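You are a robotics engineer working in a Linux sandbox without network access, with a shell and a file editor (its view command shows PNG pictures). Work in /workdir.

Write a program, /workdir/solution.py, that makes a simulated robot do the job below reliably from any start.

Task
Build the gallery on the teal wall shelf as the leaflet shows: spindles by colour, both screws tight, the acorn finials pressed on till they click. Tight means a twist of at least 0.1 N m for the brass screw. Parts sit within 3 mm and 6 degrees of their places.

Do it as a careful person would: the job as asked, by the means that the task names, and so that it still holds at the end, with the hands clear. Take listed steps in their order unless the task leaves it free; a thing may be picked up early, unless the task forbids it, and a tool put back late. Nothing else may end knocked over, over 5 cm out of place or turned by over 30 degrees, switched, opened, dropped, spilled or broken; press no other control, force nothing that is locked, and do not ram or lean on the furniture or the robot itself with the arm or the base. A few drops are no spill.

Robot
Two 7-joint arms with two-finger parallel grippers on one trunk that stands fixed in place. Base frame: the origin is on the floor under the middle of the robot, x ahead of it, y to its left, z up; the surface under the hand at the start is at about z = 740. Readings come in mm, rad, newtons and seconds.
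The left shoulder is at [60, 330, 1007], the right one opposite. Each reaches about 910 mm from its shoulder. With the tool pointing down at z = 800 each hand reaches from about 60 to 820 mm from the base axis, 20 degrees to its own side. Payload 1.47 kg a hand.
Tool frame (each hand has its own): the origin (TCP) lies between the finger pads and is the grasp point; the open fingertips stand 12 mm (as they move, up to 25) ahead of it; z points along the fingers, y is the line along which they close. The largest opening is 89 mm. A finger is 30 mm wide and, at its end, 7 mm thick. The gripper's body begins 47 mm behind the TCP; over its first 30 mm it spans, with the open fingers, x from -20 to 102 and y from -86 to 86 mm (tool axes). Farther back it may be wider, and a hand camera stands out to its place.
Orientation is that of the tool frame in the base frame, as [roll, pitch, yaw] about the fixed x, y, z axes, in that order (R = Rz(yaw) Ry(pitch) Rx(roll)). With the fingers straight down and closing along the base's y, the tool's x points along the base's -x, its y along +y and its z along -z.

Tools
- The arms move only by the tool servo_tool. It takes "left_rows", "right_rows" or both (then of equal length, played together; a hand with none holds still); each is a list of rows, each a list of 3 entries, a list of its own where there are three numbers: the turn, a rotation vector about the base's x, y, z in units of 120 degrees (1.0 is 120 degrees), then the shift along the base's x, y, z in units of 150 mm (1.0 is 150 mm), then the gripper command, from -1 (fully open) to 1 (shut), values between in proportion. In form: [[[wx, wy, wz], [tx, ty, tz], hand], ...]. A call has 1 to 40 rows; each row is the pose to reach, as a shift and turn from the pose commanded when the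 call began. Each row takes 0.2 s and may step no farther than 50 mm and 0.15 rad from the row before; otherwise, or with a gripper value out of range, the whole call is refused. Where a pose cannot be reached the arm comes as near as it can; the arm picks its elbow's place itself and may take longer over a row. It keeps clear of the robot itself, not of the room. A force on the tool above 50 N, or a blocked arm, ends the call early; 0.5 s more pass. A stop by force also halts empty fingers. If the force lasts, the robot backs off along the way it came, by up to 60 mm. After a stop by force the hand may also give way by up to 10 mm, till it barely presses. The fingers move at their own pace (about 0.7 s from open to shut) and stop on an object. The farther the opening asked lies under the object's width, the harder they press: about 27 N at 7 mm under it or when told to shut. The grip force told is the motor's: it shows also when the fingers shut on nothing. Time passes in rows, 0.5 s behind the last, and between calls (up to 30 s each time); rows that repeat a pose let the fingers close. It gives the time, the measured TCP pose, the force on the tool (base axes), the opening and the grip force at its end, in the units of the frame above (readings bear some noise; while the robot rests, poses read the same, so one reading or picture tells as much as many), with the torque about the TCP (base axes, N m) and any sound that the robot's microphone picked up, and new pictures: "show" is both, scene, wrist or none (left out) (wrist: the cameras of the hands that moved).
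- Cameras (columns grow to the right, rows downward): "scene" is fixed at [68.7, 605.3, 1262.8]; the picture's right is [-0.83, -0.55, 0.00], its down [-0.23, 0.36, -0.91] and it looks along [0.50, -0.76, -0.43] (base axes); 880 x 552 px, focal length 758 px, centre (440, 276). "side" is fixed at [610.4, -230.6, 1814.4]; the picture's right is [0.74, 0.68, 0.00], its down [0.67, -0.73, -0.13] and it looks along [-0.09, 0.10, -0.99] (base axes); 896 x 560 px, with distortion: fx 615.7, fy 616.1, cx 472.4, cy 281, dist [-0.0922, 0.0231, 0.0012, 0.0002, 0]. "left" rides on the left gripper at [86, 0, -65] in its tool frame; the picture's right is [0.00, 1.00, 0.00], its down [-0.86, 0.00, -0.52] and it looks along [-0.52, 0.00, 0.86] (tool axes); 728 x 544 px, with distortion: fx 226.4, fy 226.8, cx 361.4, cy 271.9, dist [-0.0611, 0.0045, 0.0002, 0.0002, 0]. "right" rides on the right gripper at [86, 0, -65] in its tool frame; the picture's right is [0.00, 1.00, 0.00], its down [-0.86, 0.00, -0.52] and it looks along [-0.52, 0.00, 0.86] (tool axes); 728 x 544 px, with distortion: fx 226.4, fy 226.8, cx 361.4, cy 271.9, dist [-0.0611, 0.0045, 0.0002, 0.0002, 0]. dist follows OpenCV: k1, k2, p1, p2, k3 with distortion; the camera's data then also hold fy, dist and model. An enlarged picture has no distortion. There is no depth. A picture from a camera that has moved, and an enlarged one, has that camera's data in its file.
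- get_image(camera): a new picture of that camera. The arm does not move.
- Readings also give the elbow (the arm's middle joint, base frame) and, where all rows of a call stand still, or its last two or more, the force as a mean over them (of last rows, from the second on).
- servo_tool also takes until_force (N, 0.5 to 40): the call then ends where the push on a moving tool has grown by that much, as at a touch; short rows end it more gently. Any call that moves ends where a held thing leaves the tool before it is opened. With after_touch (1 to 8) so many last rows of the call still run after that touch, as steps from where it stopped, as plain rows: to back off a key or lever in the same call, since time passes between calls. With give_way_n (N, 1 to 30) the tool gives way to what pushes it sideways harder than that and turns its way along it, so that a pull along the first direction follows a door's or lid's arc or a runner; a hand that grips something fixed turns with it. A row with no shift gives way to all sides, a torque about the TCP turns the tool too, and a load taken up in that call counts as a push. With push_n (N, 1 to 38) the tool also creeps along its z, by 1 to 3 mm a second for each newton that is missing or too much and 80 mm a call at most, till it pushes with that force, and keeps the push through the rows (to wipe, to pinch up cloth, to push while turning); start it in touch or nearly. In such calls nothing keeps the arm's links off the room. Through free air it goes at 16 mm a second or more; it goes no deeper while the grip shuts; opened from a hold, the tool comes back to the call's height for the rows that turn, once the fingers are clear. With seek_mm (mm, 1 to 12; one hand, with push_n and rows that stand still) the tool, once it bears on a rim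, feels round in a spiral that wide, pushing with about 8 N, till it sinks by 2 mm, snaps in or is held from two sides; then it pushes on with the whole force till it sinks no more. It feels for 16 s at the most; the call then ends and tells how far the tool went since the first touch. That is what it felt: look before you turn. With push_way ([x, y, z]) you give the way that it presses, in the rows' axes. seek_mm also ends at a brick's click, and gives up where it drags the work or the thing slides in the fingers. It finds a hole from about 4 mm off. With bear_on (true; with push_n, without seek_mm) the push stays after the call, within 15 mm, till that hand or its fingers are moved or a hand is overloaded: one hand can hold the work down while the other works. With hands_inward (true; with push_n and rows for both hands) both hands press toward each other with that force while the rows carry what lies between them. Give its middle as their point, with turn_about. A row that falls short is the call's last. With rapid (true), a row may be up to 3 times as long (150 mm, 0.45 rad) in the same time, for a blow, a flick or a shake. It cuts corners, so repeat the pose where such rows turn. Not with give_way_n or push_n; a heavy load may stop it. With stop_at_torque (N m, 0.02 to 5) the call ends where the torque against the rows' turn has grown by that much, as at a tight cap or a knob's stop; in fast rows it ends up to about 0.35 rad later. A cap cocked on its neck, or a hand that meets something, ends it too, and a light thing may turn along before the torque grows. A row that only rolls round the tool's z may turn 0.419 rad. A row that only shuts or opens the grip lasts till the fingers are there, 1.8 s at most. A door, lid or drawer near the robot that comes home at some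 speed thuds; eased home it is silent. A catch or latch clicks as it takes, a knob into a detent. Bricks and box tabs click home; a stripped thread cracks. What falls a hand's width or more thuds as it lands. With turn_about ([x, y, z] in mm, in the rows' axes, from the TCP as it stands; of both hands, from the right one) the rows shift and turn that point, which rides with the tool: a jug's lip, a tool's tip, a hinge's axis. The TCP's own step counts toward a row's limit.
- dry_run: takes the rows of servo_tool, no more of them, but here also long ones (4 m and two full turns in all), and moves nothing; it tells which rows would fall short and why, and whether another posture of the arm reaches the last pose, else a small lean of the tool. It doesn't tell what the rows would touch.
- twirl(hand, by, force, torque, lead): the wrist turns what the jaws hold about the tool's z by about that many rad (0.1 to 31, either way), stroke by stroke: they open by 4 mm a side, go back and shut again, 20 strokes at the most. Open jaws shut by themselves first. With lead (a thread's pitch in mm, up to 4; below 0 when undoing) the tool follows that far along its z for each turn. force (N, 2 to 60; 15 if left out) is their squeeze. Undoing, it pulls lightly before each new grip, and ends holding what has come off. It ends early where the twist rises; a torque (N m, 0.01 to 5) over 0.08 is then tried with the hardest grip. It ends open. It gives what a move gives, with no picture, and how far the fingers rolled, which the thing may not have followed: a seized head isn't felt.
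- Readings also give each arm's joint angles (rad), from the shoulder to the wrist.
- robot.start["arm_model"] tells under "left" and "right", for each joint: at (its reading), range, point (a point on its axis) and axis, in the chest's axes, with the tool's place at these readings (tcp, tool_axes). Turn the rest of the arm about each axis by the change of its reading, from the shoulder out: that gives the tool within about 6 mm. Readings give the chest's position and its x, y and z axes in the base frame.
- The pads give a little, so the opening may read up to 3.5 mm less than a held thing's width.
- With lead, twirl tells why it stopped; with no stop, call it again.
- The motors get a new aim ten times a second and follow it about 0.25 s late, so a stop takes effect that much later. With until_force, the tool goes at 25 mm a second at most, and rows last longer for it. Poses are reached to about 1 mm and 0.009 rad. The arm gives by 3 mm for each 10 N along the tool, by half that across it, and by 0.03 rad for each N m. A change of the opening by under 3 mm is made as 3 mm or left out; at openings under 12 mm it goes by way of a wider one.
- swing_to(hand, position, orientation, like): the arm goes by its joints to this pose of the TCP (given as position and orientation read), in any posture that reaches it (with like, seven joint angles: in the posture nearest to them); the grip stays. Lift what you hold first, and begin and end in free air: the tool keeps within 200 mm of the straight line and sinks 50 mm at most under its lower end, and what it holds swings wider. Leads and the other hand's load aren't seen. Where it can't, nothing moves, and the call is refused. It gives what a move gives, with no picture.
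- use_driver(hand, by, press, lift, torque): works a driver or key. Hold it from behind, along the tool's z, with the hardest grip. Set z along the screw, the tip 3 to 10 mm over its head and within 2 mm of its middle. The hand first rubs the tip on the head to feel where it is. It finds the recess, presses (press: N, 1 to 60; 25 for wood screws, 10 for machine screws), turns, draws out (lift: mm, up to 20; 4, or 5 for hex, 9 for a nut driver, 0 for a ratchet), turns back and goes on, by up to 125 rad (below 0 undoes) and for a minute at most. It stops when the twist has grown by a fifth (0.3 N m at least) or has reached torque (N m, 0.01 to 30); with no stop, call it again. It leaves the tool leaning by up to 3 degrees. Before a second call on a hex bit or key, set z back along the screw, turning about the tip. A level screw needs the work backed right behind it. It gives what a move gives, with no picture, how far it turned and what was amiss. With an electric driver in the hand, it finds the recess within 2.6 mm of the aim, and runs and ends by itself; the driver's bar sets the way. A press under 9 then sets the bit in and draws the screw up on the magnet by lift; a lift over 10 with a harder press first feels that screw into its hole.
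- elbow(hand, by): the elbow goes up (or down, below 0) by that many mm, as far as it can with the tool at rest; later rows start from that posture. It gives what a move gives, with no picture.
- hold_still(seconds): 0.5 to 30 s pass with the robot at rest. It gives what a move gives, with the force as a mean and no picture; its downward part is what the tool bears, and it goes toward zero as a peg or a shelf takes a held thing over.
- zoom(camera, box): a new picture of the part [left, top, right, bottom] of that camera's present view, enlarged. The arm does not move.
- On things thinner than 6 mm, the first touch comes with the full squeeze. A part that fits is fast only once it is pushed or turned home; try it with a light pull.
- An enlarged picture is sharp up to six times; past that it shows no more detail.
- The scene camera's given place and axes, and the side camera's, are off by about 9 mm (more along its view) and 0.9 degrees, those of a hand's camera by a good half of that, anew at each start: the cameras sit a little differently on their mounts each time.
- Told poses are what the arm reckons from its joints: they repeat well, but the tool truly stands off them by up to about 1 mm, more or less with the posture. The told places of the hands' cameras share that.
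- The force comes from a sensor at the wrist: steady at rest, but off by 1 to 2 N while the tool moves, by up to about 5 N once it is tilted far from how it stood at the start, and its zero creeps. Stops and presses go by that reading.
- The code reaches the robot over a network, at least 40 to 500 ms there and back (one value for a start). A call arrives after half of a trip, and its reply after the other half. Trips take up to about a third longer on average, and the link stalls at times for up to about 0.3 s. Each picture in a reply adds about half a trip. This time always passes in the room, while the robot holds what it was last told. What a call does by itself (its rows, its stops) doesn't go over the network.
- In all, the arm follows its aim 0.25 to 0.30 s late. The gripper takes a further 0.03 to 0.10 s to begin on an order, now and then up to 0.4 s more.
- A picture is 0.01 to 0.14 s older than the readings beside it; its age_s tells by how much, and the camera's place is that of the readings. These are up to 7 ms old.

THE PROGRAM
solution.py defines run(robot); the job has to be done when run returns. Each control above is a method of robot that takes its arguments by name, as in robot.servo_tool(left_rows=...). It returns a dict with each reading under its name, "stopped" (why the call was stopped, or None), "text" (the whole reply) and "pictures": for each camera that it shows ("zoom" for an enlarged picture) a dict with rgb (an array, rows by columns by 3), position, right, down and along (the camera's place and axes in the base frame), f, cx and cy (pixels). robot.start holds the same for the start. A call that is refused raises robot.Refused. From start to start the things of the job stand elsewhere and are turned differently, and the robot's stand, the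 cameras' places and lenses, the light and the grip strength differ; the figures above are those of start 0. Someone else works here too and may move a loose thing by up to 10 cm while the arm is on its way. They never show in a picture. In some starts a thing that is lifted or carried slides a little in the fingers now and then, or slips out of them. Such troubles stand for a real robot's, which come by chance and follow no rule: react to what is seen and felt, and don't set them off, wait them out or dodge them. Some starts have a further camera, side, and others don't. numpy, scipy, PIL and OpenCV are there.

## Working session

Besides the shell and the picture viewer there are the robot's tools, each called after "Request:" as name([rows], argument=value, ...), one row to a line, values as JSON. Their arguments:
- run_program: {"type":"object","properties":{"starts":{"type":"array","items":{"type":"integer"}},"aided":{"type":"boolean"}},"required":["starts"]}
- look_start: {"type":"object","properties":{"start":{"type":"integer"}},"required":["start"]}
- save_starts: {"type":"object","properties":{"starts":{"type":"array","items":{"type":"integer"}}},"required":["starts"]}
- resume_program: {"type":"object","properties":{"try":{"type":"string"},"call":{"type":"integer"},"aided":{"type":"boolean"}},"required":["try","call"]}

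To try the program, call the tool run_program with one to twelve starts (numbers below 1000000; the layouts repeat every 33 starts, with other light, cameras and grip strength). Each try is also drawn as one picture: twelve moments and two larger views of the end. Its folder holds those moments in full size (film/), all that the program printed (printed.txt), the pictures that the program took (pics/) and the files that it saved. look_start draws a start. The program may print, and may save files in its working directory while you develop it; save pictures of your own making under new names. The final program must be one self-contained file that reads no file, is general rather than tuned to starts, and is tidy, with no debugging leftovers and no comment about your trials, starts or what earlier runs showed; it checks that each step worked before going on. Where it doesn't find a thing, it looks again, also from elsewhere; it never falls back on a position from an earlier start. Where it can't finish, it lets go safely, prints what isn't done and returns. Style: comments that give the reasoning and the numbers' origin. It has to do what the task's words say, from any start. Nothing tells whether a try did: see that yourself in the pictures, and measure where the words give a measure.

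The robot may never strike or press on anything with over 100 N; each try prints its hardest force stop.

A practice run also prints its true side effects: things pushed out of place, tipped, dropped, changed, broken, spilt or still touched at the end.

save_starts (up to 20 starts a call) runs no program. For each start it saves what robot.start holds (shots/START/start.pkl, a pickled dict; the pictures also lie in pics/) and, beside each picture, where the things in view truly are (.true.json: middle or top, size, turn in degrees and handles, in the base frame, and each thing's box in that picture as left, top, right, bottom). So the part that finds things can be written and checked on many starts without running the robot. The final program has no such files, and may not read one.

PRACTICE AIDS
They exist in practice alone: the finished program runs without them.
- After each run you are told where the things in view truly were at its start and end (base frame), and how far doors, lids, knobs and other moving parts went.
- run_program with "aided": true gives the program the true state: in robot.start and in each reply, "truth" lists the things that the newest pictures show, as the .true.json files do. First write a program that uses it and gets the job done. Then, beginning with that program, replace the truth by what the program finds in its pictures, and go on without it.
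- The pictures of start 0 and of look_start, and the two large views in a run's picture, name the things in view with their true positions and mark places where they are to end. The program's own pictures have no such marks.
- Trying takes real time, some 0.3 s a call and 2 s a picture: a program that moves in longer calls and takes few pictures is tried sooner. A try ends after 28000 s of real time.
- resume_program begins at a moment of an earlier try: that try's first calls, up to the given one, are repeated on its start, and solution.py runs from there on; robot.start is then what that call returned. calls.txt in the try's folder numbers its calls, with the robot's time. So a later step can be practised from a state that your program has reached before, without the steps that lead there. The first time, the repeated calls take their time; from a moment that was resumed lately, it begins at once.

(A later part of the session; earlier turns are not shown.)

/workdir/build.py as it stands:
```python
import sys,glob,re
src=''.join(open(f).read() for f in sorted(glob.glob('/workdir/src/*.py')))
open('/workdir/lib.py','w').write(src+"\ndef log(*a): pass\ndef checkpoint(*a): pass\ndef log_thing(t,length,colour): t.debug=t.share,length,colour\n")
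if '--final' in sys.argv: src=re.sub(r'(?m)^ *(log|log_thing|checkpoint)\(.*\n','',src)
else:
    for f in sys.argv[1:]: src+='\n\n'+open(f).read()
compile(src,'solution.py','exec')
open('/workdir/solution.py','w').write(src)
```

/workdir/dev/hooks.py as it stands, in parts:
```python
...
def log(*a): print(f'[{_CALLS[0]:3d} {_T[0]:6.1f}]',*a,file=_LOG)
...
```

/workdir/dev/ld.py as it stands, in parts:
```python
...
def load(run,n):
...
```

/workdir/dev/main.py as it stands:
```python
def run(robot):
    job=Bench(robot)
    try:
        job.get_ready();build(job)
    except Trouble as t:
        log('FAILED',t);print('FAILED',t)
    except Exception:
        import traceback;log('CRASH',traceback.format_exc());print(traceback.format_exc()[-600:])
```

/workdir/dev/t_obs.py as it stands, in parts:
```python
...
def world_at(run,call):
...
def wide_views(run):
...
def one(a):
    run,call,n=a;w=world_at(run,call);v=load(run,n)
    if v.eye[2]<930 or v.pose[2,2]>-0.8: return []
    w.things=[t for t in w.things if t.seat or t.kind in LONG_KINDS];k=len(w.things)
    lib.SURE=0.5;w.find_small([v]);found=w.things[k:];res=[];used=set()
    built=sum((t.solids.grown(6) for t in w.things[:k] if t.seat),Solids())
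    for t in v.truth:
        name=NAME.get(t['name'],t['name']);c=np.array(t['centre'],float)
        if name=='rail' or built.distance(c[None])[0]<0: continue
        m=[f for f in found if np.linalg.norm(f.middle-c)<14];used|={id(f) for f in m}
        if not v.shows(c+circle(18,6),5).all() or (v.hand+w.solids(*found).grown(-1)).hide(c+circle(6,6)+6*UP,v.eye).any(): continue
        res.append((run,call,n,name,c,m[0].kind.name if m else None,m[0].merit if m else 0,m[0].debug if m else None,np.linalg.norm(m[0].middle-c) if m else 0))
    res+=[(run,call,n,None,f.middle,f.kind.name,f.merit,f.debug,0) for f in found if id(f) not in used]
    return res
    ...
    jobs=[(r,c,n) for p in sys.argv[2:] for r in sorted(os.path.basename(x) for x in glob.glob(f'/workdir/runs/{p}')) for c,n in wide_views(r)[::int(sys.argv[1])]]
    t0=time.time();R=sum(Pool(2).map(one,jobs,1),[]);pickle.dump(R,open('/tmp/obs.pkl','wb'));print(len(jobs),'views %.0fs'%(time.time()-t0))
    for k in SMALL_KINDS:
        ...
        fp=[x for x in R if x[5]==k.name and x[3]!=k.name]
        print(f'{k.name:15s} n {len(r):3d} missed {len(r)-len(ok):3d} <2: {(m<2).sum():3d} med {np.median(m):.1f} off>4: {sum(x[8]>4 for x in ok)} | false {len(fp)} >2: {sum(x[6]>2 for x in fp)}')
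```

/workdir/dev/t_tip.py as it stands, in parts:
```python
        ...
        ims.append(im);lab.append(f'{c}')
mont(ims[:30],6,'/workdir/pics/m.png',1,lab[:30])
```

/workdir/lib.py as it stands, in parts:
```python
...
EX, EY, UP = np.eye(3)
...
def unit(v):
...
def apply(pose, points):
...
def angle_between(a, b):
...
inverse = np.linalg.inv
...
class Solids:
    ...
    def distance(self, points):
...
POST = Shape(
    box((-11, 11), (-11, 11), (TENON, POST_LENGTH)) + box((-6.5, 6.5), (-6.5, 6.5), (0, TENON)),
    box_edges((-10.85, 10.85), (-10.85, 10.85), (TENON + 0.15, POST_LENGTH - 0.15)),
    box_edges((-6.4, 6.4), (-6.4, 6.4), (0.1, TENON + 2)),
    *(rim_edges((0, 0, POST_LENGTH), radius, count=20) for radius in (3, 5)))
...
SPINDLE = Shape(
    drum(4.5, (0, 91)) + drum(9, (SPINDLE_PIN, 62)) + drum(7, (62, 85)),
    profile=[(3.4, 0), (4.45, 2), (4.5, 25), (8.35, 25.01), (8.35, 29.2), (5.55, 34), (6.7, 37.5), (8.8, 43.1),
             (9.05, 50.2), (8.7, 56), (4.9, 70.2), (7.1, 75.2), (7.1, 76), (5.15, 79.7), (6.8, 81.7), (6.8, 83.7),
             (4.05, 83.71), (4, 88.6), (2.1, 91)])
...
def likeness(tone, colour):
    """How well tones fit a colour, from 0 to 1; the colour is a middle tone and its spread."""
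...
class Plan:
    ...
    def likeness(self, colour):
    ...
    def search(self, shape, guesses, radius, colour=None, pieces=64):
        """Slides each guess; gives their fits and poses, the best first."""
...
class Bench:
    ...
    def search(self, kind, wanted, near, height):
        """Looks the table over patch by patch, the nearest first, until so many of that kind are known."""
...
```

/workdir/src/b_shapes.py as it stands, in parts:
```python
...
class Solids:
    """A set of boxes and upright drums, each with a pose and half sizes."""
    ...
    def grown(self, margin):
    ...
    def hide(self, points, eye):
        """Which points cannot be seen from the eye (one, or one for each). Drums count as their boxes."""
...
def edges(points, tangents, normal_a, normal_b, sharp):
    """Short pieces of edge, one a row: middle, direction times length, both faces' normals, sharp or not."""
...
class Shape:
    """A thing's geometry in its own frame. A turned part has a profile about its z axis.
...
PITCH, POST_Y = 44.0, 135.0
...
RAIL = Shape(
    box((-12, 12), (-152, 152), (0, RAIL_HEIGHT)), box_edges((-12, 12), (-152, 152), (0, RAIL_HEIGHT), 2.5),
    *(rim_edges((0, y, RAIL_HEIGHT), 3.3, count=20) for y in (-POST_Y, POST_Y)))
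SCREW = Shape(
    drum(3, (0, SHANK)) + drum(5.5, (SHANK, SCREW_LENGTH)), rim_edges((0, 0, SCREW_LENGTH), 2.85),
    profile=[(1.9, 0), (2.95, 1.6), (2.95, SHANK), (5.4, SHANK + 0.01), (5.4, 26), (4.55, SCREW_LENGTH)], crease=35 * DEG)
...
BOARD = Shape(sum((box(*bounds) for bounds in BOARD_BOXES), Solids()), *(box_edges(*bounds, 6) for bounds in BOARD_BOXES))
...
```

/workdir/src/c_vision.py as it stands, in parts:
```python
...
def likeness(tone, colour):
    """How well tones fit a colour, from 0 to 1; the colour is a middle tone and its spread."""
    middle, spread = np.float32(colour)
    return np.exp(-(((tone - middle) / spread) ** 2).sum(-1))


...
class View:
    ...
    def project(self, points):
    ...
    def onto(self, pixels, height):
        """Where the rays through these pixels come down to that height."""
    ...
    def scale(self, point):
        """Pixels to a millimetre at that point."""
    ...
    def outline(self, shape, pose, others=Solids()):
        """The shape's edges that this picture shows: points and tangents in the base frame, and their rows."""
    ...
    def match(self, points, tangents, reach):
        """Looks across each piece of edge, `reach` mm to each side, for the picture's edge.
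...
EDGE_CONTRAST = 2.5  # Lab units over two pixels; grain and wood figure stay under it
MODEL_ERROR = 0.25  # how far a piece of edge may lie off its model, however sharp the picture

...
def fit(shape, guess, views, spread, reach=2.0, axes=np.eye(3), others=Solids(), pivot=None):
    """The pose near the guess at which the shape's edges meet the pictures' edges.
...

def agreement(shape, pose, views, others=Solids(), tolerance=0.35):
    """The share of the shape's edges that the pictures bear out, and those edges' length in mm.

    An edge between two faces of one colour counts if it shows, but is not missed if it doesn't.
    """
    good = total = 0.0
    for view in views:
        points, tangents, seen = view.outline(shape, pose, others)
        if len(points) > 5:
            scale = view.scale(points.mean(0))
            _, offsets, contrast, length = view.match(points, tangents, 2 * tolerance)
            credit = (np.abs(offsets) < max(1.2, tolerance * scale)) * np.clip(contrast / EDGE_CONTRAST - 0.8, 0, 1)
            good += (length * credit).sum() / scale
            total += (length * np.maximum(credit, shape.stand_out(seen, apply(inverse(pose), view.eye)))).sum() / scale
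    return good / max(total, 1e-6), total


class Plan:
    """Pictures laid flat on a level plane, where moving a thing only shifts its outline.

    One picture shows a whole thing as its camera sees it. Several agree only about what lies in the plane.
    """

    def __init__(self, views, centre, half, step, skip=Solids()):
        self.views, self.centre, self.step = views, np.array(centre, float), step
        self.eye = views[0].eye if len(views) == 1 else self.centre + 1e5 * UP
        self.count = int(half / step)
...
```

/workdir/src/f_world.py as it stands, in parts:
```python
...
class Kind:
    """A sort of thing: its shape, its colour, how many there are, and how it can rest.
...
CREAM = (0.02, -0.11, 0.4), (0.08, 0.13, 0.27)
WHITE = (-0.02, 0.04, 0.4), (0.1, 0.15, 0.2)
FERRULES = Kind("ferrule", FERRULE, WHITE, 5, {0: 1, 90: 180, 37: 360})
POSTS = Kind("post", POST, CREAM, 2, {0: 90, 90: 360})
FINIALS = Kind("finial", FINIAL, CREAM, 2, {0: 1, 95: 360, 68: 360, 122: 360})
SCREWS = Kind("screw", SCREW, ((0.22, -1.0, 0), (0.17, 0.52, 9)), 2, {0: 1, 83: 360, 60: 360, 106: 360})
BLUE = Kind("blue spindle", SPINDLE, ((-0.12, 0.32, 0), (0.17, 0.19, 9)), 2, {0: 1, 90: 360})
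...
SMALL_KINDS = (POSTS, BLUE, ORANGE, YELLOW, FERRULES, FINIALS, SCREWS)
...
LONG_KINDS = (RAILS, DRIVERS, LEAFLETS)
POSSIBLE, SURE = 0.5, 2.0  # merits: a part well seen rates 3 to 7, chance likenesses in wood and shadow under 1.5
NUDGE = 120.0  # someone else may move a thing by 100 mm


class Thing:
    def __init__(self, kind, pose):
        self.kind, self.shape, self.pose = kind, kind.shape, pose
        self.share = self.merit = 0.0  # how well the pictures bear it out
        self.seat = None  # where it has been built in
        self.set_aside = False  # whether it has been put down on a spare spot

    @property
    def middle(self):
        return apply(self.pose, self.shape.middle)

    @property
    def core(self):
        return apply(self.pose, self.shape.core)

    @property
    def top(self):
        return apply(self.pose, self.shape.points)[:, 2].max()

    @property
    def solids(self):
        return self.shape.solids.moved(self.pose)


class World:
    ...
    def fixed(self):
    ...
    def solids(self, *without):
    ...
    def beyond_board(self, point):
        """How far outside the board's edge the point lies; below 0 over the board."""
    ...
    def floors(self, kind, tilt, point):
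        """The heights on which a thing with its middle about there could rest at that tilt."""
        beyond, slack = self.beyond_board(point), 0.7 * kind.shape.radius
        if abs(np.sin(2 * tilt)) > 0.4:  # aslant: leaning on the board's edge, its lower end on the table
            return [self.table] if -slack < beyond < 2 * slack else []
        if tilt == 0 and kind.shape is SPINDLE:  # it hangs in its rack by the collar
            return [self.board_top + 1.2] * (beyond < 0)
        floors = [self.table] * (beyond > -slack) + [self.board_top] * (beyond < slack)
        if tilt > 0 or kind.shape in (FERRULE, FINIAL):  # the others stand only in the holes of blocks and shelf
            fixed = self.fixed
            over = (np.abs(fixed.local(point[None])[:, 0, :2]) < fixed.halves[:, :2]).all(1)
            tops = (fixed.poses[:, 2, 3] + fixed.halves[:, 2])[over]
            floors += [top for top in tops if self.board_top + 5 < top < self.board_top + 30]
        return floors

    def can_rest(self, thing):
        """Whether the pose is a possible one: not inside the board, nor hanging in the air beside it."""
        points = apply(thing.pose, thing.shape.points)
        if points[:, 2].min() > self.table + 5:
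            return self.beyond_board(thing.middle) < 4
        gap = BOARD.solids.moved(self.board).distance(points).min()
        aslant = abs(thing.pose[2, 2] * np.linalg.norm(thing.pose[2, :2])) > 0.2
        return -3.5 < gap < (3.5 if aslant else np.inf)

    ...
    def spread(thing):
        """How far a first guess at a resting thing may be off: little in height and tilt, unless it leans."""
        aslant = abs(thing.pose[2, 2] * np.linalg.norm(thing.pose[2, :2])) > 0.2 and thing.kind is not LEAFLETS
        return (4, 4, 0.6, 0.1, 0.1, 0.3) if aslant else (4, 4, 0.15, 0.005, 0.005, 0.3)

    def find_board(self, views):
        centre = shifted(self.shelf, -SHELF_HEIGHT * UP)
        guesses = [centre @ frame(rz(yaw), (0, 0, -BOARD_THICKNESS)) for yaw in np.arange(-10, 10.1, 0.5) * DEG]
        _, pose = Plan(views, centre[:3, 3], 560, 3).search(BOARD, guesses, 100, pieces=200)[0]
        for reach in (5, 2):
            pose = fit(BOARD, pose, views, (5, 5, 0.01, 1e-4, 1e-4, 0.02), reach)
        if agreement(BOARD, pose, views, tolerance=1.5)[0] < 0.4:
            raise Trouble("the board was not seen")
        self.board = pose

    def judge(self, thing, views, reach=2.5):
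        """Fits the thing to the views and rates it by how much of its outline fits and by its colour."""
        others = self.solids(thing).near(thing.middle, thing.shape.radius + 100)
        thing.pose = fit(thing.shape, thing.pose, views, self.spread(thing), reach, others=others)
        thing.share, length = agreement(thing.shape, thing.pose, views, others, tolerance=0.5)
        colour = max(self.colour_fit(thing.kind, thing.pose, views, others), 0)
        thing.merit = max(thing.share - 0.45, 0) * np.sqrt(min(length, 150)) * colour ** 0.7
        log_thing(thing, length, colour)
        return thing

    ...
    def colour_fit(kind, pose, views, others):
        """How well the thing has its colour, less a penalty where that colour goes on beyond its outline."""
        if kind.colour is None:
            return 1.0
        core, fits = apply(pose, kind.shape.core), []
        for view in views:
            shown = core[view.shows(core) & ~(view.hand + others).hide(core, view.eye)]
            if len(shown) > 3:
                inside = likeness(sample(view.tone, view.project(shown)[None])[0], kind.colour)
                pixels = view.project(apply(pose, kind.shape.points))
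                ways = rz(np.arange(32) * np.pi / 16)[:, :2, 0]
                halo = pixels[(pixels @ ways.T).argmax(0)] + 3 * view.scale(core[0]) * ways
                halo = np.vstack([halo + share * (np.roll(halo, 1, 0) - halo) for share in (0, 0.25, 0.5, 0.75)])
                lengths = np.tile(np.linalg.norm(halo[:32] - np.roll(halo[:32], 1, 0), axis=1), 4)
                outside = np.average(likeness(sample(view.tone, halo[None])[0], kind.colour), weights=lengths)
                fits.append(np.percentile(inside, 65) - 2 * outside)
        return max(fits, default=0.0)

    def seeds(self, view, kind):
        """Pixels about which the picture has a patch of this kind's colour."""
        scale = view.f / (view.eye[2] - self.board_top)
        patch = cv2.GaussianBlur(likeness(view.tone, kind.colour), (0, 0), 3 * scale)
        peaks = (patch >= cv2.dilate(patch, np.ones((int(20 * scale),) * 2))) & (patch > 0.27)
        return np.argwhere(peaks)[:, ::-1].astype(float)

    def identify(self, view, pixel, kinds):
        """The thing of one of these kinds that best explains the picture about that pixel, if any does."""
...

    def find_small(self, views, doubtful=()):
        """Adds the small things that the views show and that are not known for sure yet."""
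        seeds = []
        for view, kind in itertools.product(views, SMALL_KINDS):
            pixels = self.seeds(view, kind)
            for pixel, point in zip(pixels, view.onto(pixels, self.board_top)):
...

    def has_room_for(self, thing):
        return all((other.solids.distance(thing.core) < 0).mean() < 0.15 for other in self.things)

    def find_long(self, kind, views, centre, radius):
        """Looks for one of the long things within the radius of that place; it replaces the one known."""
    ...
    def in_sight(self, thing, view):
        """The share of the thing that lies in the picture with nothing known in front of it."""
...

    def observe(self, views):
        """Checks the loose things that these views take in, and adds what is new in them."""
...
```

```bash
cd /workdir; cp -r src /tmp/src_023; python3 - <<'E'
import re
def sub(f,a,b,n=1):
    s=open(f).read();assert s.count(a)>=1,(f,a);assert n!=1 or s.count(a)==1,(f,a,s.count(a));open(f,'w').write(s.replace(a,b))
f='src/c_vision.py'
sub(f,'''def agreement(shape, pose, views, others=Solids(), tolerance=0.35):
    """The share of the shape's edges that the pictures bear out, and those edges' length in mm.

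    An edge between two faces of one colour counts if it shows, but is not missed if it doesn't.
    """''','''def agreement(shape, pose, views, others=Solids(), tolerance=0.27):
    """The share of the shape's edges that the pictures bear out, and those edges' length in mm.

    An edge may lie off by the tolerance and by the blur of the lens. One between two faces of the
    same colour counts if it shows, but is not missed if it doesn't.
    """''')
sub(f,'''            _, offsets, contrast, length = view.match(points, tangents, 2 * tolerance)
            credit = (np.abs(offsets) < max(1.2, tolerance * scale)) * np.clip(contrast / EDGE_CONTRAST - 0.8, 0, 1)
''','''            limit = tolerance * scale + BLUR
            _, offsets, contrast, length = view.match(points, tangents, 1.8 * limit / scale)
            credit = (np.abs(offsets) < limit) * np.clip(contrast / EDGE_CONTRAST - 0.8, 0, 1)
''')
sub(f,'''MODEL_ERROR = 0.25  # how far''','''BLUR = 0.85  # px
MODEL_ERROR = 0.25  # how far''')
sub(f,'''class Plan:
    """Pictures laid''','''def best_fit(shape, guesses, view, spread, others=Solids(), tolerance=0.27, **options):
    """Fits from each guess and gives the best share and pose. The guesses come with a handicap each.

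    The search ends at a guess that fits as well as parts ever do.
    """
    best = -np.inf, 0.0, None
    for handicap, guess in guesses:
        pose = fit(shape, guess, [view], spread, others=others, **options)
        share = min(agreement(part, pose, [view], others, tolerance)[0] for part in (shape, *TELLTALES.get(shape, ())))
        best = max(best, (share - handicap, share, pose), key=lambda option: option[0])
        if best[0] > 0.93:
            break
    return best[1:]


class Plan:
    """Pictures laid''')
f='src/b_shapes.py'
sub(f,'''SCREW = Shape(
''','''# The rail's sides fit a picture wherever it is slid along them; only its ends and holes tell.
TELLTALES = {RAIL: [Shape(RAIL.solids, RAIL.edges[np.abs(RAIL.edges[:, 1]) > POST_Y - 5])]}
SCREW = Shape(
''')
f='src/f_world.py'
sub(f,'''SCREWS = Kind("screw", SCREW, ((0.22, -1.0, 0), (0.17, 0.52, 9)), 2,''','''SCREWS = Kind("screw", SCREW, BRASS, 2,''')
sub(f,'''FERRULES = Kind(''','''BRASS = (0.31, -1.12, 0), (0.17, 0.5, 9)
FERRULES = Kind(''')
sub(f,'''        beyond, slack = self.beyond_board(point), 0.7 * kind.shape.radius
''','''        beyond, slack = self.beyond_board(point), 0.7 * kind.shape.radius
        if apply(inverse(self.board), point)[0] < BOARD.low[0] - TABLE_LEDGE - slack:
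            return []
''')
sub(f,'''NUDGE = 120.0''','''TABLE_LEDGE = 30.0  # the table's front edge is this far from the board's
NUDGE = 120.0''')
sub(f,"agreement(thing.shape, thing.pose, views, others, tolerance=0.5)","agreement(thing.shape, thing.pose, views, others, tolerance=0.42)")
sub(f,"tolerance=1.5)[0] < 0.4","tolerance=0.9)[0] < 0.4")
sub(f,'''        """How well the thing has its colour, less a penalty where that colour goes on beyond its outline."""''',
'''        """How well the thing has its colour.

        In a coarse picture edges also fit by chance, so there it loses where the colour goes on around it.
        """''')
sub(f,"fits.append(np.percentile(inside, 65) - 2 * outside)","fits.append(np.percentile(inside, 78) - 2 * outside * (view.scale(core[0]) < CLOSE_UP))")
sub(f,"POSSIBLE, SURE = 0.5, 2.0 ","CLOSE_UP = 3.5  # px to a mm\nFAINT, POSSIBLE, SURE = 0.1, 0.5, 2.0 ")
sub(f,"(patch > 0.27)","(patch > 0.22)")
s=open(f).read()
a=s.index('    def find_small(');b=s.index('    def has_room_for')
s=s[:a]+'''    def find_small(self, views):
        """Adds the small things that the views show for sure and that are not known yet; gives the doubtful ones."""
        seeds = []
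        for view, kind in itertools.product(views, SMALL_KINDS):
            pixels = self.seeds(view, kind)
            for pixel, point in zip(pixels, view.onto(pixels, self.board_top)):
                seeds.append((angle_between(view.eye - point, UP), view, pixel, point, kind))
        tried, doubtful = [], []
        for _, view, pixel, point, kind in sorted(seeds, key=lambda seed: seed[0]):  # steep sights first
            known = sum((thing.solids.grown(3) for thing in self.things), view.hand)
            if known.hide(point[None] - 5 * unit(view.eye - point), view.eye)[0]:
                continue
            if any(other is view and np.linalg.norm(point - place) < 8 for other, place in tried):
                continue
            tried.append((view, point))
            near = {seed[4].colour for seed in seeds if seed[1] is view and np.linalg.norm(seed[3] - point) < 12}
            thing = self.identify(view, pixel, look_alikes(near))
            if thing is not None and thing.merit > FAINT and self.has_room_for(thing):
                (self.things if thing.merit > SURE else doubtful).append(thing)
        return sorted(doubtful, key=lambda thing: -thing.merit)

    def lacks(self, kind):
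        return sum(thing.kind is kind for thing in self.things) < kind.count

    def second_look(self, thing, close_up, kinds):
        """What a close-up shows at the place of a thing that is not among the known ones, or None."""
        found = [self.judge(Thing(thing.kind, thing.pose, thing.askew), [close_up]),
                 self.identify(close_up, close_up.project(thing.middle), kinds)]
        best = max(filter(None, found), key=lambda other: other.merit)
        best.set_aside = thing.set_aside
        log('second look', thing.kind.name, thing.middle, '%.1f' % thing.merit, '->', best.kind.name, best.middle, best.pose[:3, 2], '%.1f' % best.merit, np.array(best.debug))
        return best if best.share > 0.68 and best.merit > 2 * POSSIBLE and self.has_room_for(best) else None

'''+s[b:]
a=s.index('    def observe(')
s=s[:a]+'''    def observe(self, view, enlarge):
        """Checks the loose things that the view takes in, and adds what is new in it.

        Whatever is in doubt is settled by a close-up, which `enlarge` takes about a place.
        """
        def settle(thing, kinds):
            thing = self.second_look(thing, enlarge(thing.middle, thing.shape.radius + 15), kinds)
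            self.things += [thing] if thing else []

        for thing in [thing for thing in self.things if thing.seat is None]:
            sight = self.in_sight(thing, view)
            if thing.kind in LONG_KINDS:
                if sight > 0.3 and self.judge(thing, [view]).share < 0.7:
                    self.find_long(thing.kind, [view], thing.middle, NUDGE)
            elif sight > 0.85 and self.judge(thing, [view], 4).merit < SURE:
                self.things.remove(thing)
                settle(thing, [thing.kind])
        for thing in self.find_small([view])[:8]:
            kinds = look_alikes({thing.kind.colour})
            if any(map(self.lacks, kinds if thing.merit > POSSIBLE else [thing.kind])) and self.has_room_for(thing):
                settle(thing, kinds)
'''
s=s.replace('''class Thing:
    def __init__(self, kind, pose):
        self.kind, self.shape, self.pose = kind, kind.shape, pose
''','''def look_alikes(colours):
    """The small kinds that may show one of these colours. Light makes cream and white alike, and brass glints."""
    colours = colours | ({CREAM, WHITE, BRASS} if colours & {CREAM, WHITE} else set())
    return [kind for kind in SMALL_KINDS if kind.colour in colours]


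class Thing:
    def __init__(self, kind, pose, askew=False):
        self.kind, self.shape, self.pose = kind, kind.shape, pose
        self.askew = askew  # whether it is caught on the rim of a seat, and so may stand at any tilt
''')
s=s.replace('''        return (4, 4, 0.6, 0.1, 0.1, 0.3) if aslant else''','''        return (4, 4, 0.6, 0.1, 0.1, 0.3) if aslant or thing.askew else''')
open(f,'w').write(s)
f='dev/t_obs.py'
sub(f,"lib.SURE=0.5;w.find_small([v]);found=w.things[k:];","lib.SURE=0.1;w.find_small([v]);found=w.things[k:];")
sub(f,"<2: {(m<2).sum():3d}","<.5: {(m<.5).sum():3d} <2: {(m<2).sum():3d}")
sub(f,"false {len(fp)} >2","false {len(fp)} >.5: {sum(x[6]>.5 for x in fp)} >2")
E
python3 build.py dev/hooks.py dev/main.py; cd dev; python3 t_obs.py 2 '023_*'
```

```text
166 views 231s
post            n  19 missed   0 <.5:   1 <2:   2 med 5.0 off>4: 1 | false 29 >.5: 7 >2: 0
blue spindle    n  60 missed   1 <.5:   0 <2:   0 med 6.1 off>4: 0 | false 1 >.5: 1 >2: 1
orange spindle  n  52 missed   1 <.5:   0 <2:   0 med 5.7 off>4: 0 | false 0 >.5: 0 >2: 0
yellow spindle  n  25 missed   2 <.5:   0 <2:   0 med 4.2 off>4: 0 | false 2 >.5: 2 >2: 0
ferrule         n  70 missed   6 <.5:   0 <2:   0 med 6.0 off>4: 0 | false 151 >.5: 83 >2: 10
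finial          n  49 missed   2 <.5:   0 <2:   1 med 4.8 off>4: 1 | false 63 >.5: 60 >2: 55
screw           n  56 missed   7 <.5:   1 <2:  11 med 3.2 off>4: 1 | false 17 >.5: 12 >2: 6
```

```bash
cd /workdir/dev; cat > t_obs2.py <<'E'
from t_obs import *
R=pickle.load(open('/tmp/obs.pkl','rb'))
sel=[x for x in R if x[3] and x[5]!=x[3]]+[x for x in R if x[3] is None and x[6]>2 and x[5]!='finial']
import collections
fin=collections.defaultdict(list)
for x in R:
    if x[3] is None and x[6]>2 and x[5]=='finial' and all(np.linalg.norm(x[4]-y[4])>15 for y in fin[x[0]]): fin[x[0]].append(x)
sel+=[y for v in fin.values() if len(v)>1 for y in v]
tiles=[]
for x in sel[:48]:
    v=load(x[0],x[2]);p=v.project(x[4]);r=int(35*v.scale(x[4]))
    im=cv2.getRectSubPix(v.rgb,(2*r,2*r),tuple(p.tolist()));im=cv2.resize(im,(150,150),interpolation=cv2.INTER_CUBIC)
    cv2.putText(im,f'{x[0][9:]}/{x[2]} {(x[3] or "-")[:6]}',(2,12),0,.42,(255,0,255));cv2.putText(im,f'{(x[5] or "-")[:6]} {x[6]:.1f}',(2,144),0,.42,(255,0,255));tiles.append(im)
while len(tiles)%8: tiles.append(tiles[0]*0)
cv2.imwrite('/workdir/pics/m.png',np.vstack([np.hstack(tiles[i:i+8]) for i in range(0,len(tiles),8)])[...,::-1]);print(len(sel))
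E
python3 t_obs2.py
```

```text
37
```

View /workdir/pics/m.png

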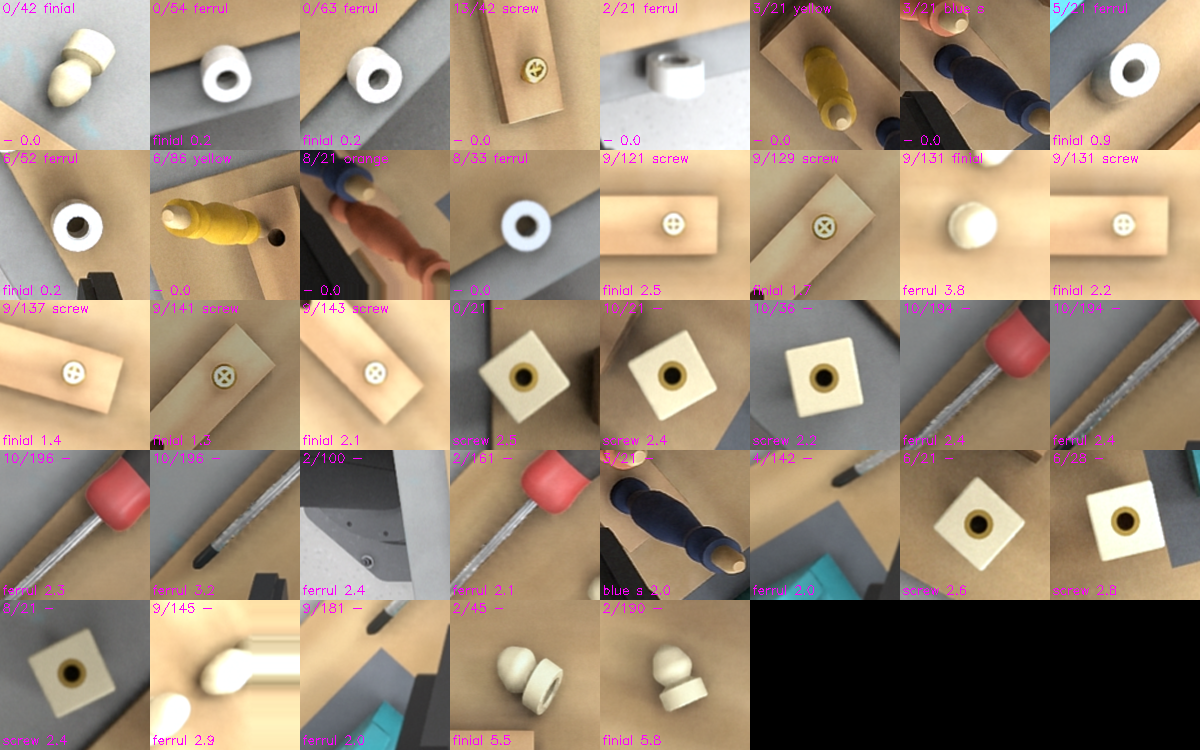

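```bash
cd /workdir/dev; cat > /tmp/q.py <<'E'
from t_obs import *
R=pickle.load(open('/tmp/obs.pkl','rb'))
for x in [x for x in R if x[3] and x[5]!=x[3]]+[x for x in R if x[3] is None and x[6]>2 and x[5]!='finial']:
    print(x[0][9:],x[2],x[3],x[4].round(),x[5],round(x[6],1),np.array(x[7]) if x[7] else '')
for k in SMALL_KINDS:
    ok=np.array([x[7] for x in R if x[3]==k.name==x[5]]);print(k.name,np.percentile(ok,[0,5,20,50],axis=0).T.round(2).tolist())
E
cp /tmp/q.py t_q.py; python3 t_q.py
```

```text
0 42 finial [ 532. -553.  750.] None 0 
0 54 ferrule [ 360. -224.  752.] finial 0.2 [  0.58 113.08   0.05]
0 63 ferrule [ 360. -224.  752.] finial 0.2 [  0.57 114.88   0.06]
13 42 screw [ 620. -348.  762.] None 0 
2 21 ferrule [454. -25. 750.] None 0 
3 21 yellow spindle [515. 372. 796.] None 0 
3 21 blue spindle [585. 292. 796.] None 0 
5 21 ferrule [495. -19. 756.] finial 0.9 [  0.63 122.42   0.33]
6 52 ferrule [ 484. -219.  756.] finial 0.2 [  0.53 102.93   0.15]
6 86 yellow spindle [558. 429. 821.] None 0 
8 21 orange spindle [515. 262. 796.] None 0 
8 33 ferrule [ 422. -111.  756.] None 0 
9 121 screw [ 620. -198.  762.] finial 2.5 [ 1.   53.43  0.5 ]
9 129 screw [ 620. -198.  762.] finial 1.7 [ 1.   29.95  0.43]
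9 131 finial [ 605. -263.  763.] ferrule 3.8 [  0.81 204.09   0.82]
9 131 screw [ 620. -198.  762.] finial 2.2 [ 1.   51.    0.44]
9 137 screw [ 620. -198.  762.] finial 1.4 [ 1.   24.03  0.38]
9 141 screw [ 620. -198.  762.] finial 1.3 [ 1.   20.99  0.4 ]
9 143 screw [ 620. -198.  762.] finial 2.1 [ 1.   50.92  0.41]
0 21 None [540. 255. 763.] screw 2.5 [ 0.77 72.59  0.9 ]
10 21 None [635. 137. 764.] screw 2.4 [ 0.79 72.64  0.79]
10 36 None [670. 358. 755.] screw 2.2 [ 0.75 82.07  0.72]
10 194 None [ 790. -357.  762.] ferrule 2.4 [  0.71 117.44   0.81]
10 194 None [ 791. -326.  762.] ferrule 2.4 [  0.74 122.6    0.65]
10 196 None [ 791. -358.  762.] ferrule 2.3 [ 0.71 99.71  0.82]
10 196 None [ 793. -295.  762.] ferrule 3.2 [  0.83 112.63   0.7 ]
2 100 None [ 436. -110.  751.] ferrule 2.4 [  0.73 116.67   0.74]
2 161 None [ 762. -255.  760.] ferrule 2.1 [  0.73 116.04   0.61]
3 21 None [590. 270. 784.] blue spindle 2.0 [  0.64 221.03   0.83]
4 142 None [ 709. -150.  761.] ferrule 2.0 [  0.7  120.25   0.65]
6 21 None [508. 298. 763.] screw 2.6 [ 0.8  77.05  0.76]
6 28 None [632. 269. 763.] screw 2.8 [ 0.82 75.45  0.82]
8 21 None [486. 452. 753.] screw 2.4 [ 0.75 74.11  0.91]
9 145 None [ 639. -269.  761.] ferrule 2.9 [  0.81 107.3    0.71]
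9 181 None [ 709. -100.  761.] ferrule 2.0 [  0.7  118.61   0.67]
post [[0.58, 0.84, 0.99, 1.0], [138.04, 138.29, 138.59, 138.64], [0.01, 0.24, 0.44, 0.7]]
blue spindle [[0.96, 0.97, 0.98, 0.99], [106.83, 140.68, 157.28, 176.46], [0.27, 0.38, 0.6, 0.91]]
orange spindle [[0.85, 0.97, 0.99, 1.0], [122.32, 146.83, 160.74, 185.39], [0.51, 0.57, 0.69, 0.83]]
yellow spindle [[0.83, 0.98, 0.99, 0.99], [152.75, 154.85, 167.62, 180.56], [0.29, 0.39, 0.45, 0.53]]
ferrule [[0.88, 0.94, 0.98, 1.0], [112.92, 137.04, 168.33, 168.47], [0.25, 0.53, 0.7, 0.88]]
finial [[0.57, 0.89, 0.92, 0.95], [118.57, 121.28, 125.95, 145.13], [0.32, 0.42, 0.55, 0.78]]
screw [[0.6, 0.64, 0.68, 0.83], [69.16, 84.76, 93.13, 98.45], [0.06, 0.55, 0.77, 0.85]]
```

```bash
cd /workdir; cat > /tmp/ed.py <<'E'
import re
def sub(f,a,b,n=1):
    f='/workdir/'+f;s=open(f).read();assert s.count(a)>=1,(f,a);assert n!=1 or s.count(a)==1,(f,a,s.count(a));open(f,'w').write(s.replace(a,b))
def between(f,a,b,new):
    f='/workdir/'+f;s=open(f).read();i=s.index(a);j=len(s) if b is None else s.index(b,i);open(f,'w').write(s[:i]+new+s[j:])
E
cp /tmp/ed.py dev/ed.py; cd dev; python3 - <<'E'
from ed import *
f='src/f_world.py'
sub(f,'''CLOSE_UP = 3.5  # px to a mm
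FAINT, POSSIBLE, SURE = 0.1, 0.5, 2.0  # merits: a part well seen rates 3 to 7, chance likenesses in wood and shadow under 1.5
''','''FAINT, LIKELY = 0.1, 1.0  # merits; a part well seen rates 3 to 7
''')
sub(f,'''    @property
    def middle(self):
        return apply(self.pose, self.shape.middle)
''','''    @property
    def sure(self):
        """Chance likenesses in wood, shadow and other things bear out up to 0.85 of an outline."""
        return self.share > 0.88 and self.merit > 2 * LIKELY

    @property
    def middle(self):
        return apply(self.pose, self.shape.middle)
''')
sub(f,'''        points = apply(thing.pose, thing.shape.points)
        if points[:, 2].min() > self.table + 5:
''','''        points = apply(thing.pose, thing.shape.points)
        in_hole = thing.pose[2, 2] > 0.99 and thing.shape in (POST, SPINDLE, SCREW)
        if not in_hole and (self.fixed.distance(thing.core) < -1.5).mean() > 0.15:
            return False
        if points[:, 2].min() > self.table + 5:
''')
sub(f,'''"""Whether the pose is a possible one: not inside the board, nor hanging in the air beside it."""''','''"""Whether the pose is a possible one: not inside the board or a block, nor hanging in the air."""''')
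sub(f,'''        colour = max(self.colour_fit(thing.kind, thing.pose, views, others), 0)
        thing.merit = max(thing.share - 0.45, 0) * np.sqrt(min(length, 150)) * colour ** 0.7
''','''        inside, around = self.colour_fit(thing.kind, thing.pose, views, others)
        # Where the outline fits only so-so, it counts against the thing if its colour goes on beyond it.
        colour = max(inside - around * np.clip(12 * (1 - thing.share), 0.5, 2), 0)
        thing.merit = 1.25 * max(thing.share - 0.55, 0) * np.sqrt(min(length, 150)) * colour ** 0.7
''')
between(f,'        """How well the thing has its colour.','        core, fits','''        """How well the kind's colour is found within the outline, and around it."""
        if kind.colour is None:
            return 1.0, 0.0
''')
sub(f,"fits.append(np.percentile(inside, 78) - 2 * outside * (view.scale(core[0]) < CLOSE_UP))","fits.append((np.percentile(inside, 78), outside))")
sub(f,"return max(fits, default=0.0)","return max(fits, default=(0.0, 0.0))")
sub(f,'''                seeds.append((angle_between(view.eye - point, UP), view, pixel, point, kind))
''','''                # Steep sights come first, and brass last, for a post's insert looks like a screw's head.
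                seeds.append((angle_between(view.eye - point, UP) + 2 * (kind is SCREWS), view, pixel, point, kind))
''')
sub(f,"key=lambda seed: seed[0]):  # steep sights first","key=lambda seed: seed[0]):")
sub(f,"(self.things if thing.merit > SURE else doubtful)","(self.things if thing.sure else doubtful)")
sub(f,"best.merit > 2 * POSSIBLE and","best.merit > LIKELY and")
sub(f,"elif sight > 0.85 and self.judge(thing, [view], 4).merit < SURE:","elif sight > 0.85 and not self.judge(thing, [view], 4).sure:")
sub(f,"thing.merit > POSSIBLE else","thing.merit > LIKELY else")
f='dev/t_obs.py'
sub(f,"lib.SURE=0.1;w.find_small([v]);found=w.things[k:];","D=w.find_small([v]);found=w.things[k:]+[d for d in D if w.has_room_for(d)];")
sub(f,"w.solids(*found)","w.solids(*w.things[k:])")
sub(f,"m[0].merit if m else 0","m[0].merit+10*m[0].sure if m else 0")
sub(f,"f.kind.name,f.merit,","f.kind.name,f.merit+10*f.sure,")
between(f,"        print(f'{k.name:15s}",None,"""        print(f'{k.name:15s} n {len(r):3d} missed {len(r)-len(ok):3d} <1: {(m<1).sum():3d} unsure: {(m<10).sum():3d} off>4: {sum(x[8]>4 for x in ok)} | false {len(fp)} >1: {sum(x[6]>1 for x in fp)} sure: {sum(x[6]>10 for x in fp)}')
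""")
E
cd ..; python3 build.py dev/hooks.py dev/main.py; cd dev; python3 t_obs.py 2 '023_*'; python3 t_q.py | grep -v "None \[.* [0-9]\.[0-9] \["
```

```text
166 views 242s
post            n  19 missed   0 <1:   0 unsure:   2 off>4: 0 | false 40 >1: 1 sure: 0
blue spindle    n  60 missed   0 <1:   0 unsure:   0 off>4: 0 | false 0 >1: 0 sure: 0
orange spindle  n  52 missed   1 <1:   0 unsure:   0 off>4: 0 | false 0 >1: 0 sure: 0
yellow spindle  n  25 missed   1 <1:   0 unsure:   0 off>4: 0 | false 2 >1: 1 sure: 0
ferrule         n  70 missed   2 <1:   0 unsure:   0 off>4: 0 | false 111 >1: 33 sure: 1
finial          n  49 missed   0 <1:   0 unsure:   0 off>4: 0 | false 56 >1: 53 sure: 50
screw           n  56 missed   5 <1:   8 unsure:  31 off>4: 2 | false 2 >1: 1 sure: 0
13 42 screw [ 620. -348.  762.] None 0 
2 21 ferrule [454. -25. 750.] finial 0.5 [  0.7  126.94   0.11]
6 86 yellow spindle [558. 429. 821.] None 0 
8 21 orange spindle [515. 262. 796.] None 0 
8 33 ferrule [ 422. -111.  756.] None 0 
9 121 screw [ 620. -198.  762.] None 0 
9 131 screw [ 620. -198.  762.] None 0 
9 137 screw [ 620. -198.  762.] None 0 
9 143 screw [ 620. -198.  762.] None 0 
6 28 None [435. 220. 752.] ferrule 12.2 [ 0.97 37.9   0.59]
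post [[0.87, 0.9, 0.99, 1.0], [138.04, 138.29, 138.59, 138.64], [0.18, 0.42, 0.65, 0.79]]
blue spindle [[0.96, 0.97, 0.98, 0.99], [106.83, 141.14, 158.16, 177.51], [0.27, 0.38, 0.61, 0.91]]
orange spindle [[0.96, 0.98, 0.99, 1.0], [122.32, 146.83, 160.74, 185.39], [0.55, 0.62, 0.77, 0.9]]
yellow spindle [[0.98, 0.98, 0.99, 1.0], [152.75, 155.41, 171.83, 182.18], [0.37, 0.41, 0.54, 0.63]]
ferrule [[0.88, 0.93, 0.98, 1.0], [112.92, 148.83, 168.36, 168.48], [0.47, 0.75, 0.85, 0.89]]
finial [[0.88, 0.9, 0.92, 0.95], [118.57, 121.31, 126.62, 146.21], [0.33, 0.46, 0.6, 0.78]]
screw [[0.6, 0.64, 0.69, 0.84], [69.16, 81.28, 92.8, 96.76], [0.04, 0.24, 0.76, 0.85]]
```

```bash
cd /workdir/dev; python3 - <<'E'
from ed import *
sub('src/c_vision.py','''    """How well tones fit a colour, from 0 to 1; the colour is a middle tone and its spread."""
    middle, spread = np.float32(colour)
    return np.exp(-(((tone - middle) / spread) ** 2).sum(-1))
''','''    """How well tones fit a colour, from 0 to 1.

    A colour is a middle tone and its spread. For metal those of its glint follow, which counts half.
    """
    fits = [np.exp(-(((tone - middle) / spread) ** 2).sum(-1)) for middle, spread in np.float32(colour).reshape(-1, 2, 3)]
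    return functools.reduce(lambda body, glint: np.maximum(body, glint / 2), fits)
''')
f='src/f_world.py'
sub(f,"BRASS = (0.31, -1.12, 0), (0.17, 0.5, 9)","BRASS = (0.31, -1.12, 0), (0.17, 0.5, 9), (0.03, -0.3, 0.4), (0.15, 0.3, 0.15)")
between(f,'def look_alikes','class Thing','''def look_alikes(colours):
    """The small kinds that may show one of these colours; the light can make cream and white alike."""
    colours = colours | ({CREAM, WHITE} if colours & {CREAM, WHITE} else set())
    return [kind for kind in SMALL_KINDS if kind.colour in colours]


''')
E
cd ..; python3 build.py dev/hooks.py dev/main.py; cd dev; cat > t_q2.py <<'E'
from t_obs import *
lib.log_thing=lambda t,l,c:(setattr(t,'debug',(t.share,l,c)),print('   ',t.kind.name,t.middle.round(),t.pose[2,2].round(2),np.array(t.debug)))
for r,n,c in[(8,33,(422,-111,756)),(2,21,(454,-25,750)),(13,42,(620,-348,762)),(9,121,(620,-198,762)),(9,131,(620,-198,762))]:
    run=f'023_start{r}';call=dict((b,a) for a,b in wide_views(run))[n];w=world_at(run,call);v=load(run,n);c=np.array(c,float)
    w.things=[t for t in w.things if t.seat or t.kind in LONG_KINDS]
    print(r,n,apply(inverse(w.board),c),[(k.name,np.linalg.norm(w.seeds(v,k)-v.project(c),axis=1).min(initial=999).round()) for k in (FERRULES,SCREWS)])
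    t=w.identify(v,v.project(c),[FERRULES,FINIALS,SCREWS])
E
python3 t_q2.py
```

```text
8 33 [-162.08 -132.86   16.31] [('ferrule', np.float64(81.0)), ('screw', np.float64(106.0))]
    ferrule [ 421. -111.  756.] 1.0 [  1.   168.36   0.78]
    ferrule [ 418. -111.  760.] 0.0 [ 0.65 91.42  0.  ]
    ferrule [ 422. -114.  760.] 0.0 [ 0.65 91.73  0.22]
    ferrule [ 418. -113.  751.] 0.0 [ 0.55 88.97  0.  ]
    finial [ 420. -110.  763.] 1.0 [ 0.69 92.16  0.  ]
    finial [ 414. -103.  750.] -0.48 [  0.39 149.85   0.  ]
2 21 [-180.76  -47.14    9.85] [('ferrule', np.float64(14.0)), ('screw', np.float64(55.0))]
    ferrule [461. -15. 752.] 0.81 [  0.54 135.     0.  ]
    finial [459. -24. 755.] 0.42 [  0.7  126.65   0.11]
    ferrule [466. -10. 760.] 0.0 [  0.47 123.29   0.  ]
    ferrule [455. -24. 751.] -0.0 [  0.82 120.39   0.2 ]
    finial [456. -23. 755.] 1.0 [  0.79 117.19   0.02]
    ferrule [461. -11. 752.] 0.81 [  0.54 143.41   0.24]
13 42 [  34.63 -270.31   21.45] [('ferrule', np.float64(114.0)), ('screw', np.float64(6.0))]
    screw [ 621. -348.  763.] 1.0 [ 0.94 91.43  0.39]
    screw [ 622. -355.  769.] 0.12 [ 0.41 88.01  0.23]
9 121 [  35.42 -270.79   20.65] [('ferrule', np.float64(3.0)), ('screw', np.float64(1.0))]
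    screw [ 620. -197.  764.] 1.0 [ 0.5  95.01  0.16]
    screw [ 629. -204.  770.] 0.12 [ 0.5  82.5   0.07]
    finial [ 615. -202.  775.] -0.09 [  0.61 116.57   0.01]
    finial [ 616. -193.  780.] 1.0 [ 0.43 88.61  0.41]
9 131 [  35.42 -270.79   20.65] [('ferrule', np.float64(1.0)), ('screw', np.float64(22.0))]
    screw [ 621. -197.  764.] 1.0 [ 0.74 81.96  0.09]
    screw [ 629. -204.  770.] 0.12 [ 0.5  82.66  0.05]
    finial [ 615. -202.  775.] -0.09 [  0.61 124.77   0.13]
    finial [ 616. -197.  780.] 1.0 [ 0.39 80.05  0.82]
    screw [ 618. -210.  770.] 0.12 [ 0.35 83.91  0.24]
```

```bash
cd /workdir/dev; python3 - <<'E'
from ed import *
f='src/f_world.py'
between(f,"        patch = cv2.GaussianBlur(likeness(view.tone","        return np.argwhere(peaks)",'''        like = likeness(view.tone, kind.colour)
        patch = cv2.GaussianBlur(like, (0, 0), 3 * scale) - 0.7 * cv2.GaussianBlur(like, (0, 0), 12 * scale)
        peaks = (patch >= cv2.dilate(patch, np.ones((int(20 * scale),) * 2))) & (patch > 0.17)
''')
sub(f,"if any(map(self.lacks, kinds if thing.merit > LIKELY else [thing.kind])) and","if any(map(self.lacks, kinds)) and")
E
cd ..; python3 build.py dev/hooks.py dev/main.py; cd dev; (python3 t_obs.py 2 '023_*' > /tmp/obs.txt; python3 t_q.py | grep -v "None \[.* [0-9]\.[0-9] \[" >> /tmp/obs.txt) 2>/tmp/obs.err &
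sleep 1; grep -h "SEATED?" /workdir/runs/023_*/log.txt | awk '{print}' | sed 's/^\[[^]]*\] SEATED? //' | python3 -c "
import sys,re,collections,numpy as np
D=collections.defaultdict(list)
for l in sys.stdin:
    m=re.match(r'([a-z ]+) ([0-9.]+) (\d+) \[([^]]*)\] \[([^]]*)\]',l);D[m[1]].append([float(m[2]),float(m[3])]+[float(x) for x in (m[4]+' '+m[5]).split()])
np.set_printoptions(precision=2,suppress=True,linewidth=200)
for k,v in D.items():
    v=np.array(v);g=v[v[:,0]>0.85];print(k,len(v),'bad',v[v[:,0]<=0.85,0],'maxabs',abs(g[:,2:]).max(0))
"; grep -h "\] seat " /workdir/runs/023_*/log.txt | sed 's/^\[[^]]*\] seat //' | tr -d '[]' | python3 -c "
import sys,numpy as np
v=np.array([[float(x) for x in l.split()] for l in sys.stdin]);np.set_printoptions(precision=2,suppress=True,linewidth=200)
print(len(v));print(np.percentile(v,[0,1,3,10,50,90,97,99,100],axis=0))"
```

```text
post 24 bad [] maxabs [0.53 0.88 1.09 0.34 0.42 0.51]
ferrule 58 bad [0.47 0.84] maxabs [0.92 0.67 0.6  0.32 0.59 0.15]
blue spindle 19 bad [0.65 0.55] maxabs [1.91 0.59 0.87 0.67 0.24 0.26]
orange spindle 20 bad [] maxabs [1.69 1.97 1.28 0.31 0.36 0.31]
yellow spindle 9 bad [] maxabs [0.44 2.69 0.96 0.26 0.15 0.62]
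rail 8 bad [0.58] maxabs [2.4  0.8  1.17 0.24 1.52 0.37]
screw 14 bad [0.17] maxabs [0.52 0.41 1.25 1.41 1.56 0.04]
finial 11 bad [0.38 0.26] maxabs [0.39 0.91 0.7  0.65 0.93 0.1 ]
548
[[  0.     0.    -3.56  -1.75  -0.62  -3.61 -11.03  -9.27]
 [  0.     0.    -2.37  -1.52  -0.51  -3.07  -2.18  -7.6 ]
 [  0.27  43.84  -0.76  -1.26  -0.46  -2.24  -1.24  -5.84]
 [  0.74  64.58  -0.1   -0.68  -0.33  -1.05  -0.54  -4.23]
 [  0.95 153.95   0.38  -0.03  -0.06  -0.03   0.02  -0.34]
 [  1.   316.66   1.88   0.61   0.13   0.98   0.79   1.98]
 [  1.   378.74   2.83   1.15   0.3    2.28   1.47   4.66]
 [  1.   432.63   3.25   3.56   0.42   3.2    2.4   14.2 ]
 [  1.   501.37   3.5    4.65   0.48   5.07   3.84  26.25]]
```

```bash
cd /workdir/dev; cat > t_seat.py <<'E'
import re,glob,collections,numpy as np,sys
np.set_printoptions(precision=2,suppress=True,linewidth=200)
D=collections.defaultdict(list)
for f in sorted(glob.glob(f'/workdir/runs/{sys.argv[1]}/log.txt')):
    k=None;first=False
    for l in open(f):
        if m:=re.search(r'\] inspect ([a-z ]+) \[',l): k=m[1].split()[-1]
        if '] plan ' in l: lean=l.split()[-1]
        if '] picked' in l: first=True
        if '] seat [' in l and first:
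            first=False;v=[float(x) for x in re.sub(r'[\[\]]',' ',l.split('seat')[1]).split()];D[k].append((v,f.split('/')[3][9:],l[1:6].split()[0],lean))
for k,v in D.items():
    a=np.array([x[0] for x in v]);print(k,len(v),'share',np.percentile(a[:,0],[0,10,50]),'len',np.percentile(a[:,1],[0,10,50]),'err',abs(a[:,2:5]).max(0),[(x[1],x[2],x[3],x[0][:2]) for x in v if x[0][0]<0.8])
E
python3 t_seat.py '023_*'
```

```text
post 25 share [0.89 0.98 1.  ] len [ 41.45 118.65 277.43] err [1.49 1.17 0.54] []
ferrule 61 share [0.94 0.97 1.  ] len [ 55.25  92.98 132.39] err [3.23 1.07 0.62] []
spindle 49 share [0.52 0.73 0.83] len [168.64 204.43 290.09] err [3.1  1.21 0.45] [('10', '761', '15', [0.78, 214.68]), ('10', '788', '15', [0.78, 224.51]), ('11', '446', '15', [0.74, 213.51]), ('11', '474', '15', [0.78, 184.22]), ('13', '342', '0', [0.79, 403.05]), ('13', '396', '15', [0.58, 173.7]), ('2', '394', '15', [0.61, 168.64]), ('4', '333', '0', [0.52, 271.44]), ('5', '285', '0', [0.78, 266.47]), ('7', '326', '0', [0.7, 324.33]), ('7', '380', '15', [0.77, 200.02]), ('7', '408', '15', [0.67, 225.43]), ('9', '335', '0', [0.76, 365.84]), ('9', '389', '0', [0.78, 260.44])]
rail 9 share [0.84 0.86 0.87] len [293.66 301.92 324.47] err [1.9  0.46 0.53] []
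screw 14 share [0.29 0.45 0.88] len [ 83.3   95.01 137.91] err [2.7  1.32 0.25] [('10', '920', '83', [0.74, 143.41]), ('2', '499', '83', [0.78, 128.56]), ('4', '442', '83', [0.68, 98.54]), ('7', '518', '83', [0.35, 172.28]), ('7', '564', '83', [0.29, 209.01])]
finial 10 share [0.67 0.7  0.78] len [111.6  133.01 161.74] err [2.35 1.29 0.4 ] [('10', '1285', '90', [0.75, 206.77]), ('10', '1334', '90', [0.75, 142.68]), ('4', '804', '0', [0.77, 244.77]), ('4', '832', '90', [0.67, 161.0]), ('5', '784', '90', [0.7, 135.39]), ('5', '906', '93', [0.79, 227.81])]
```

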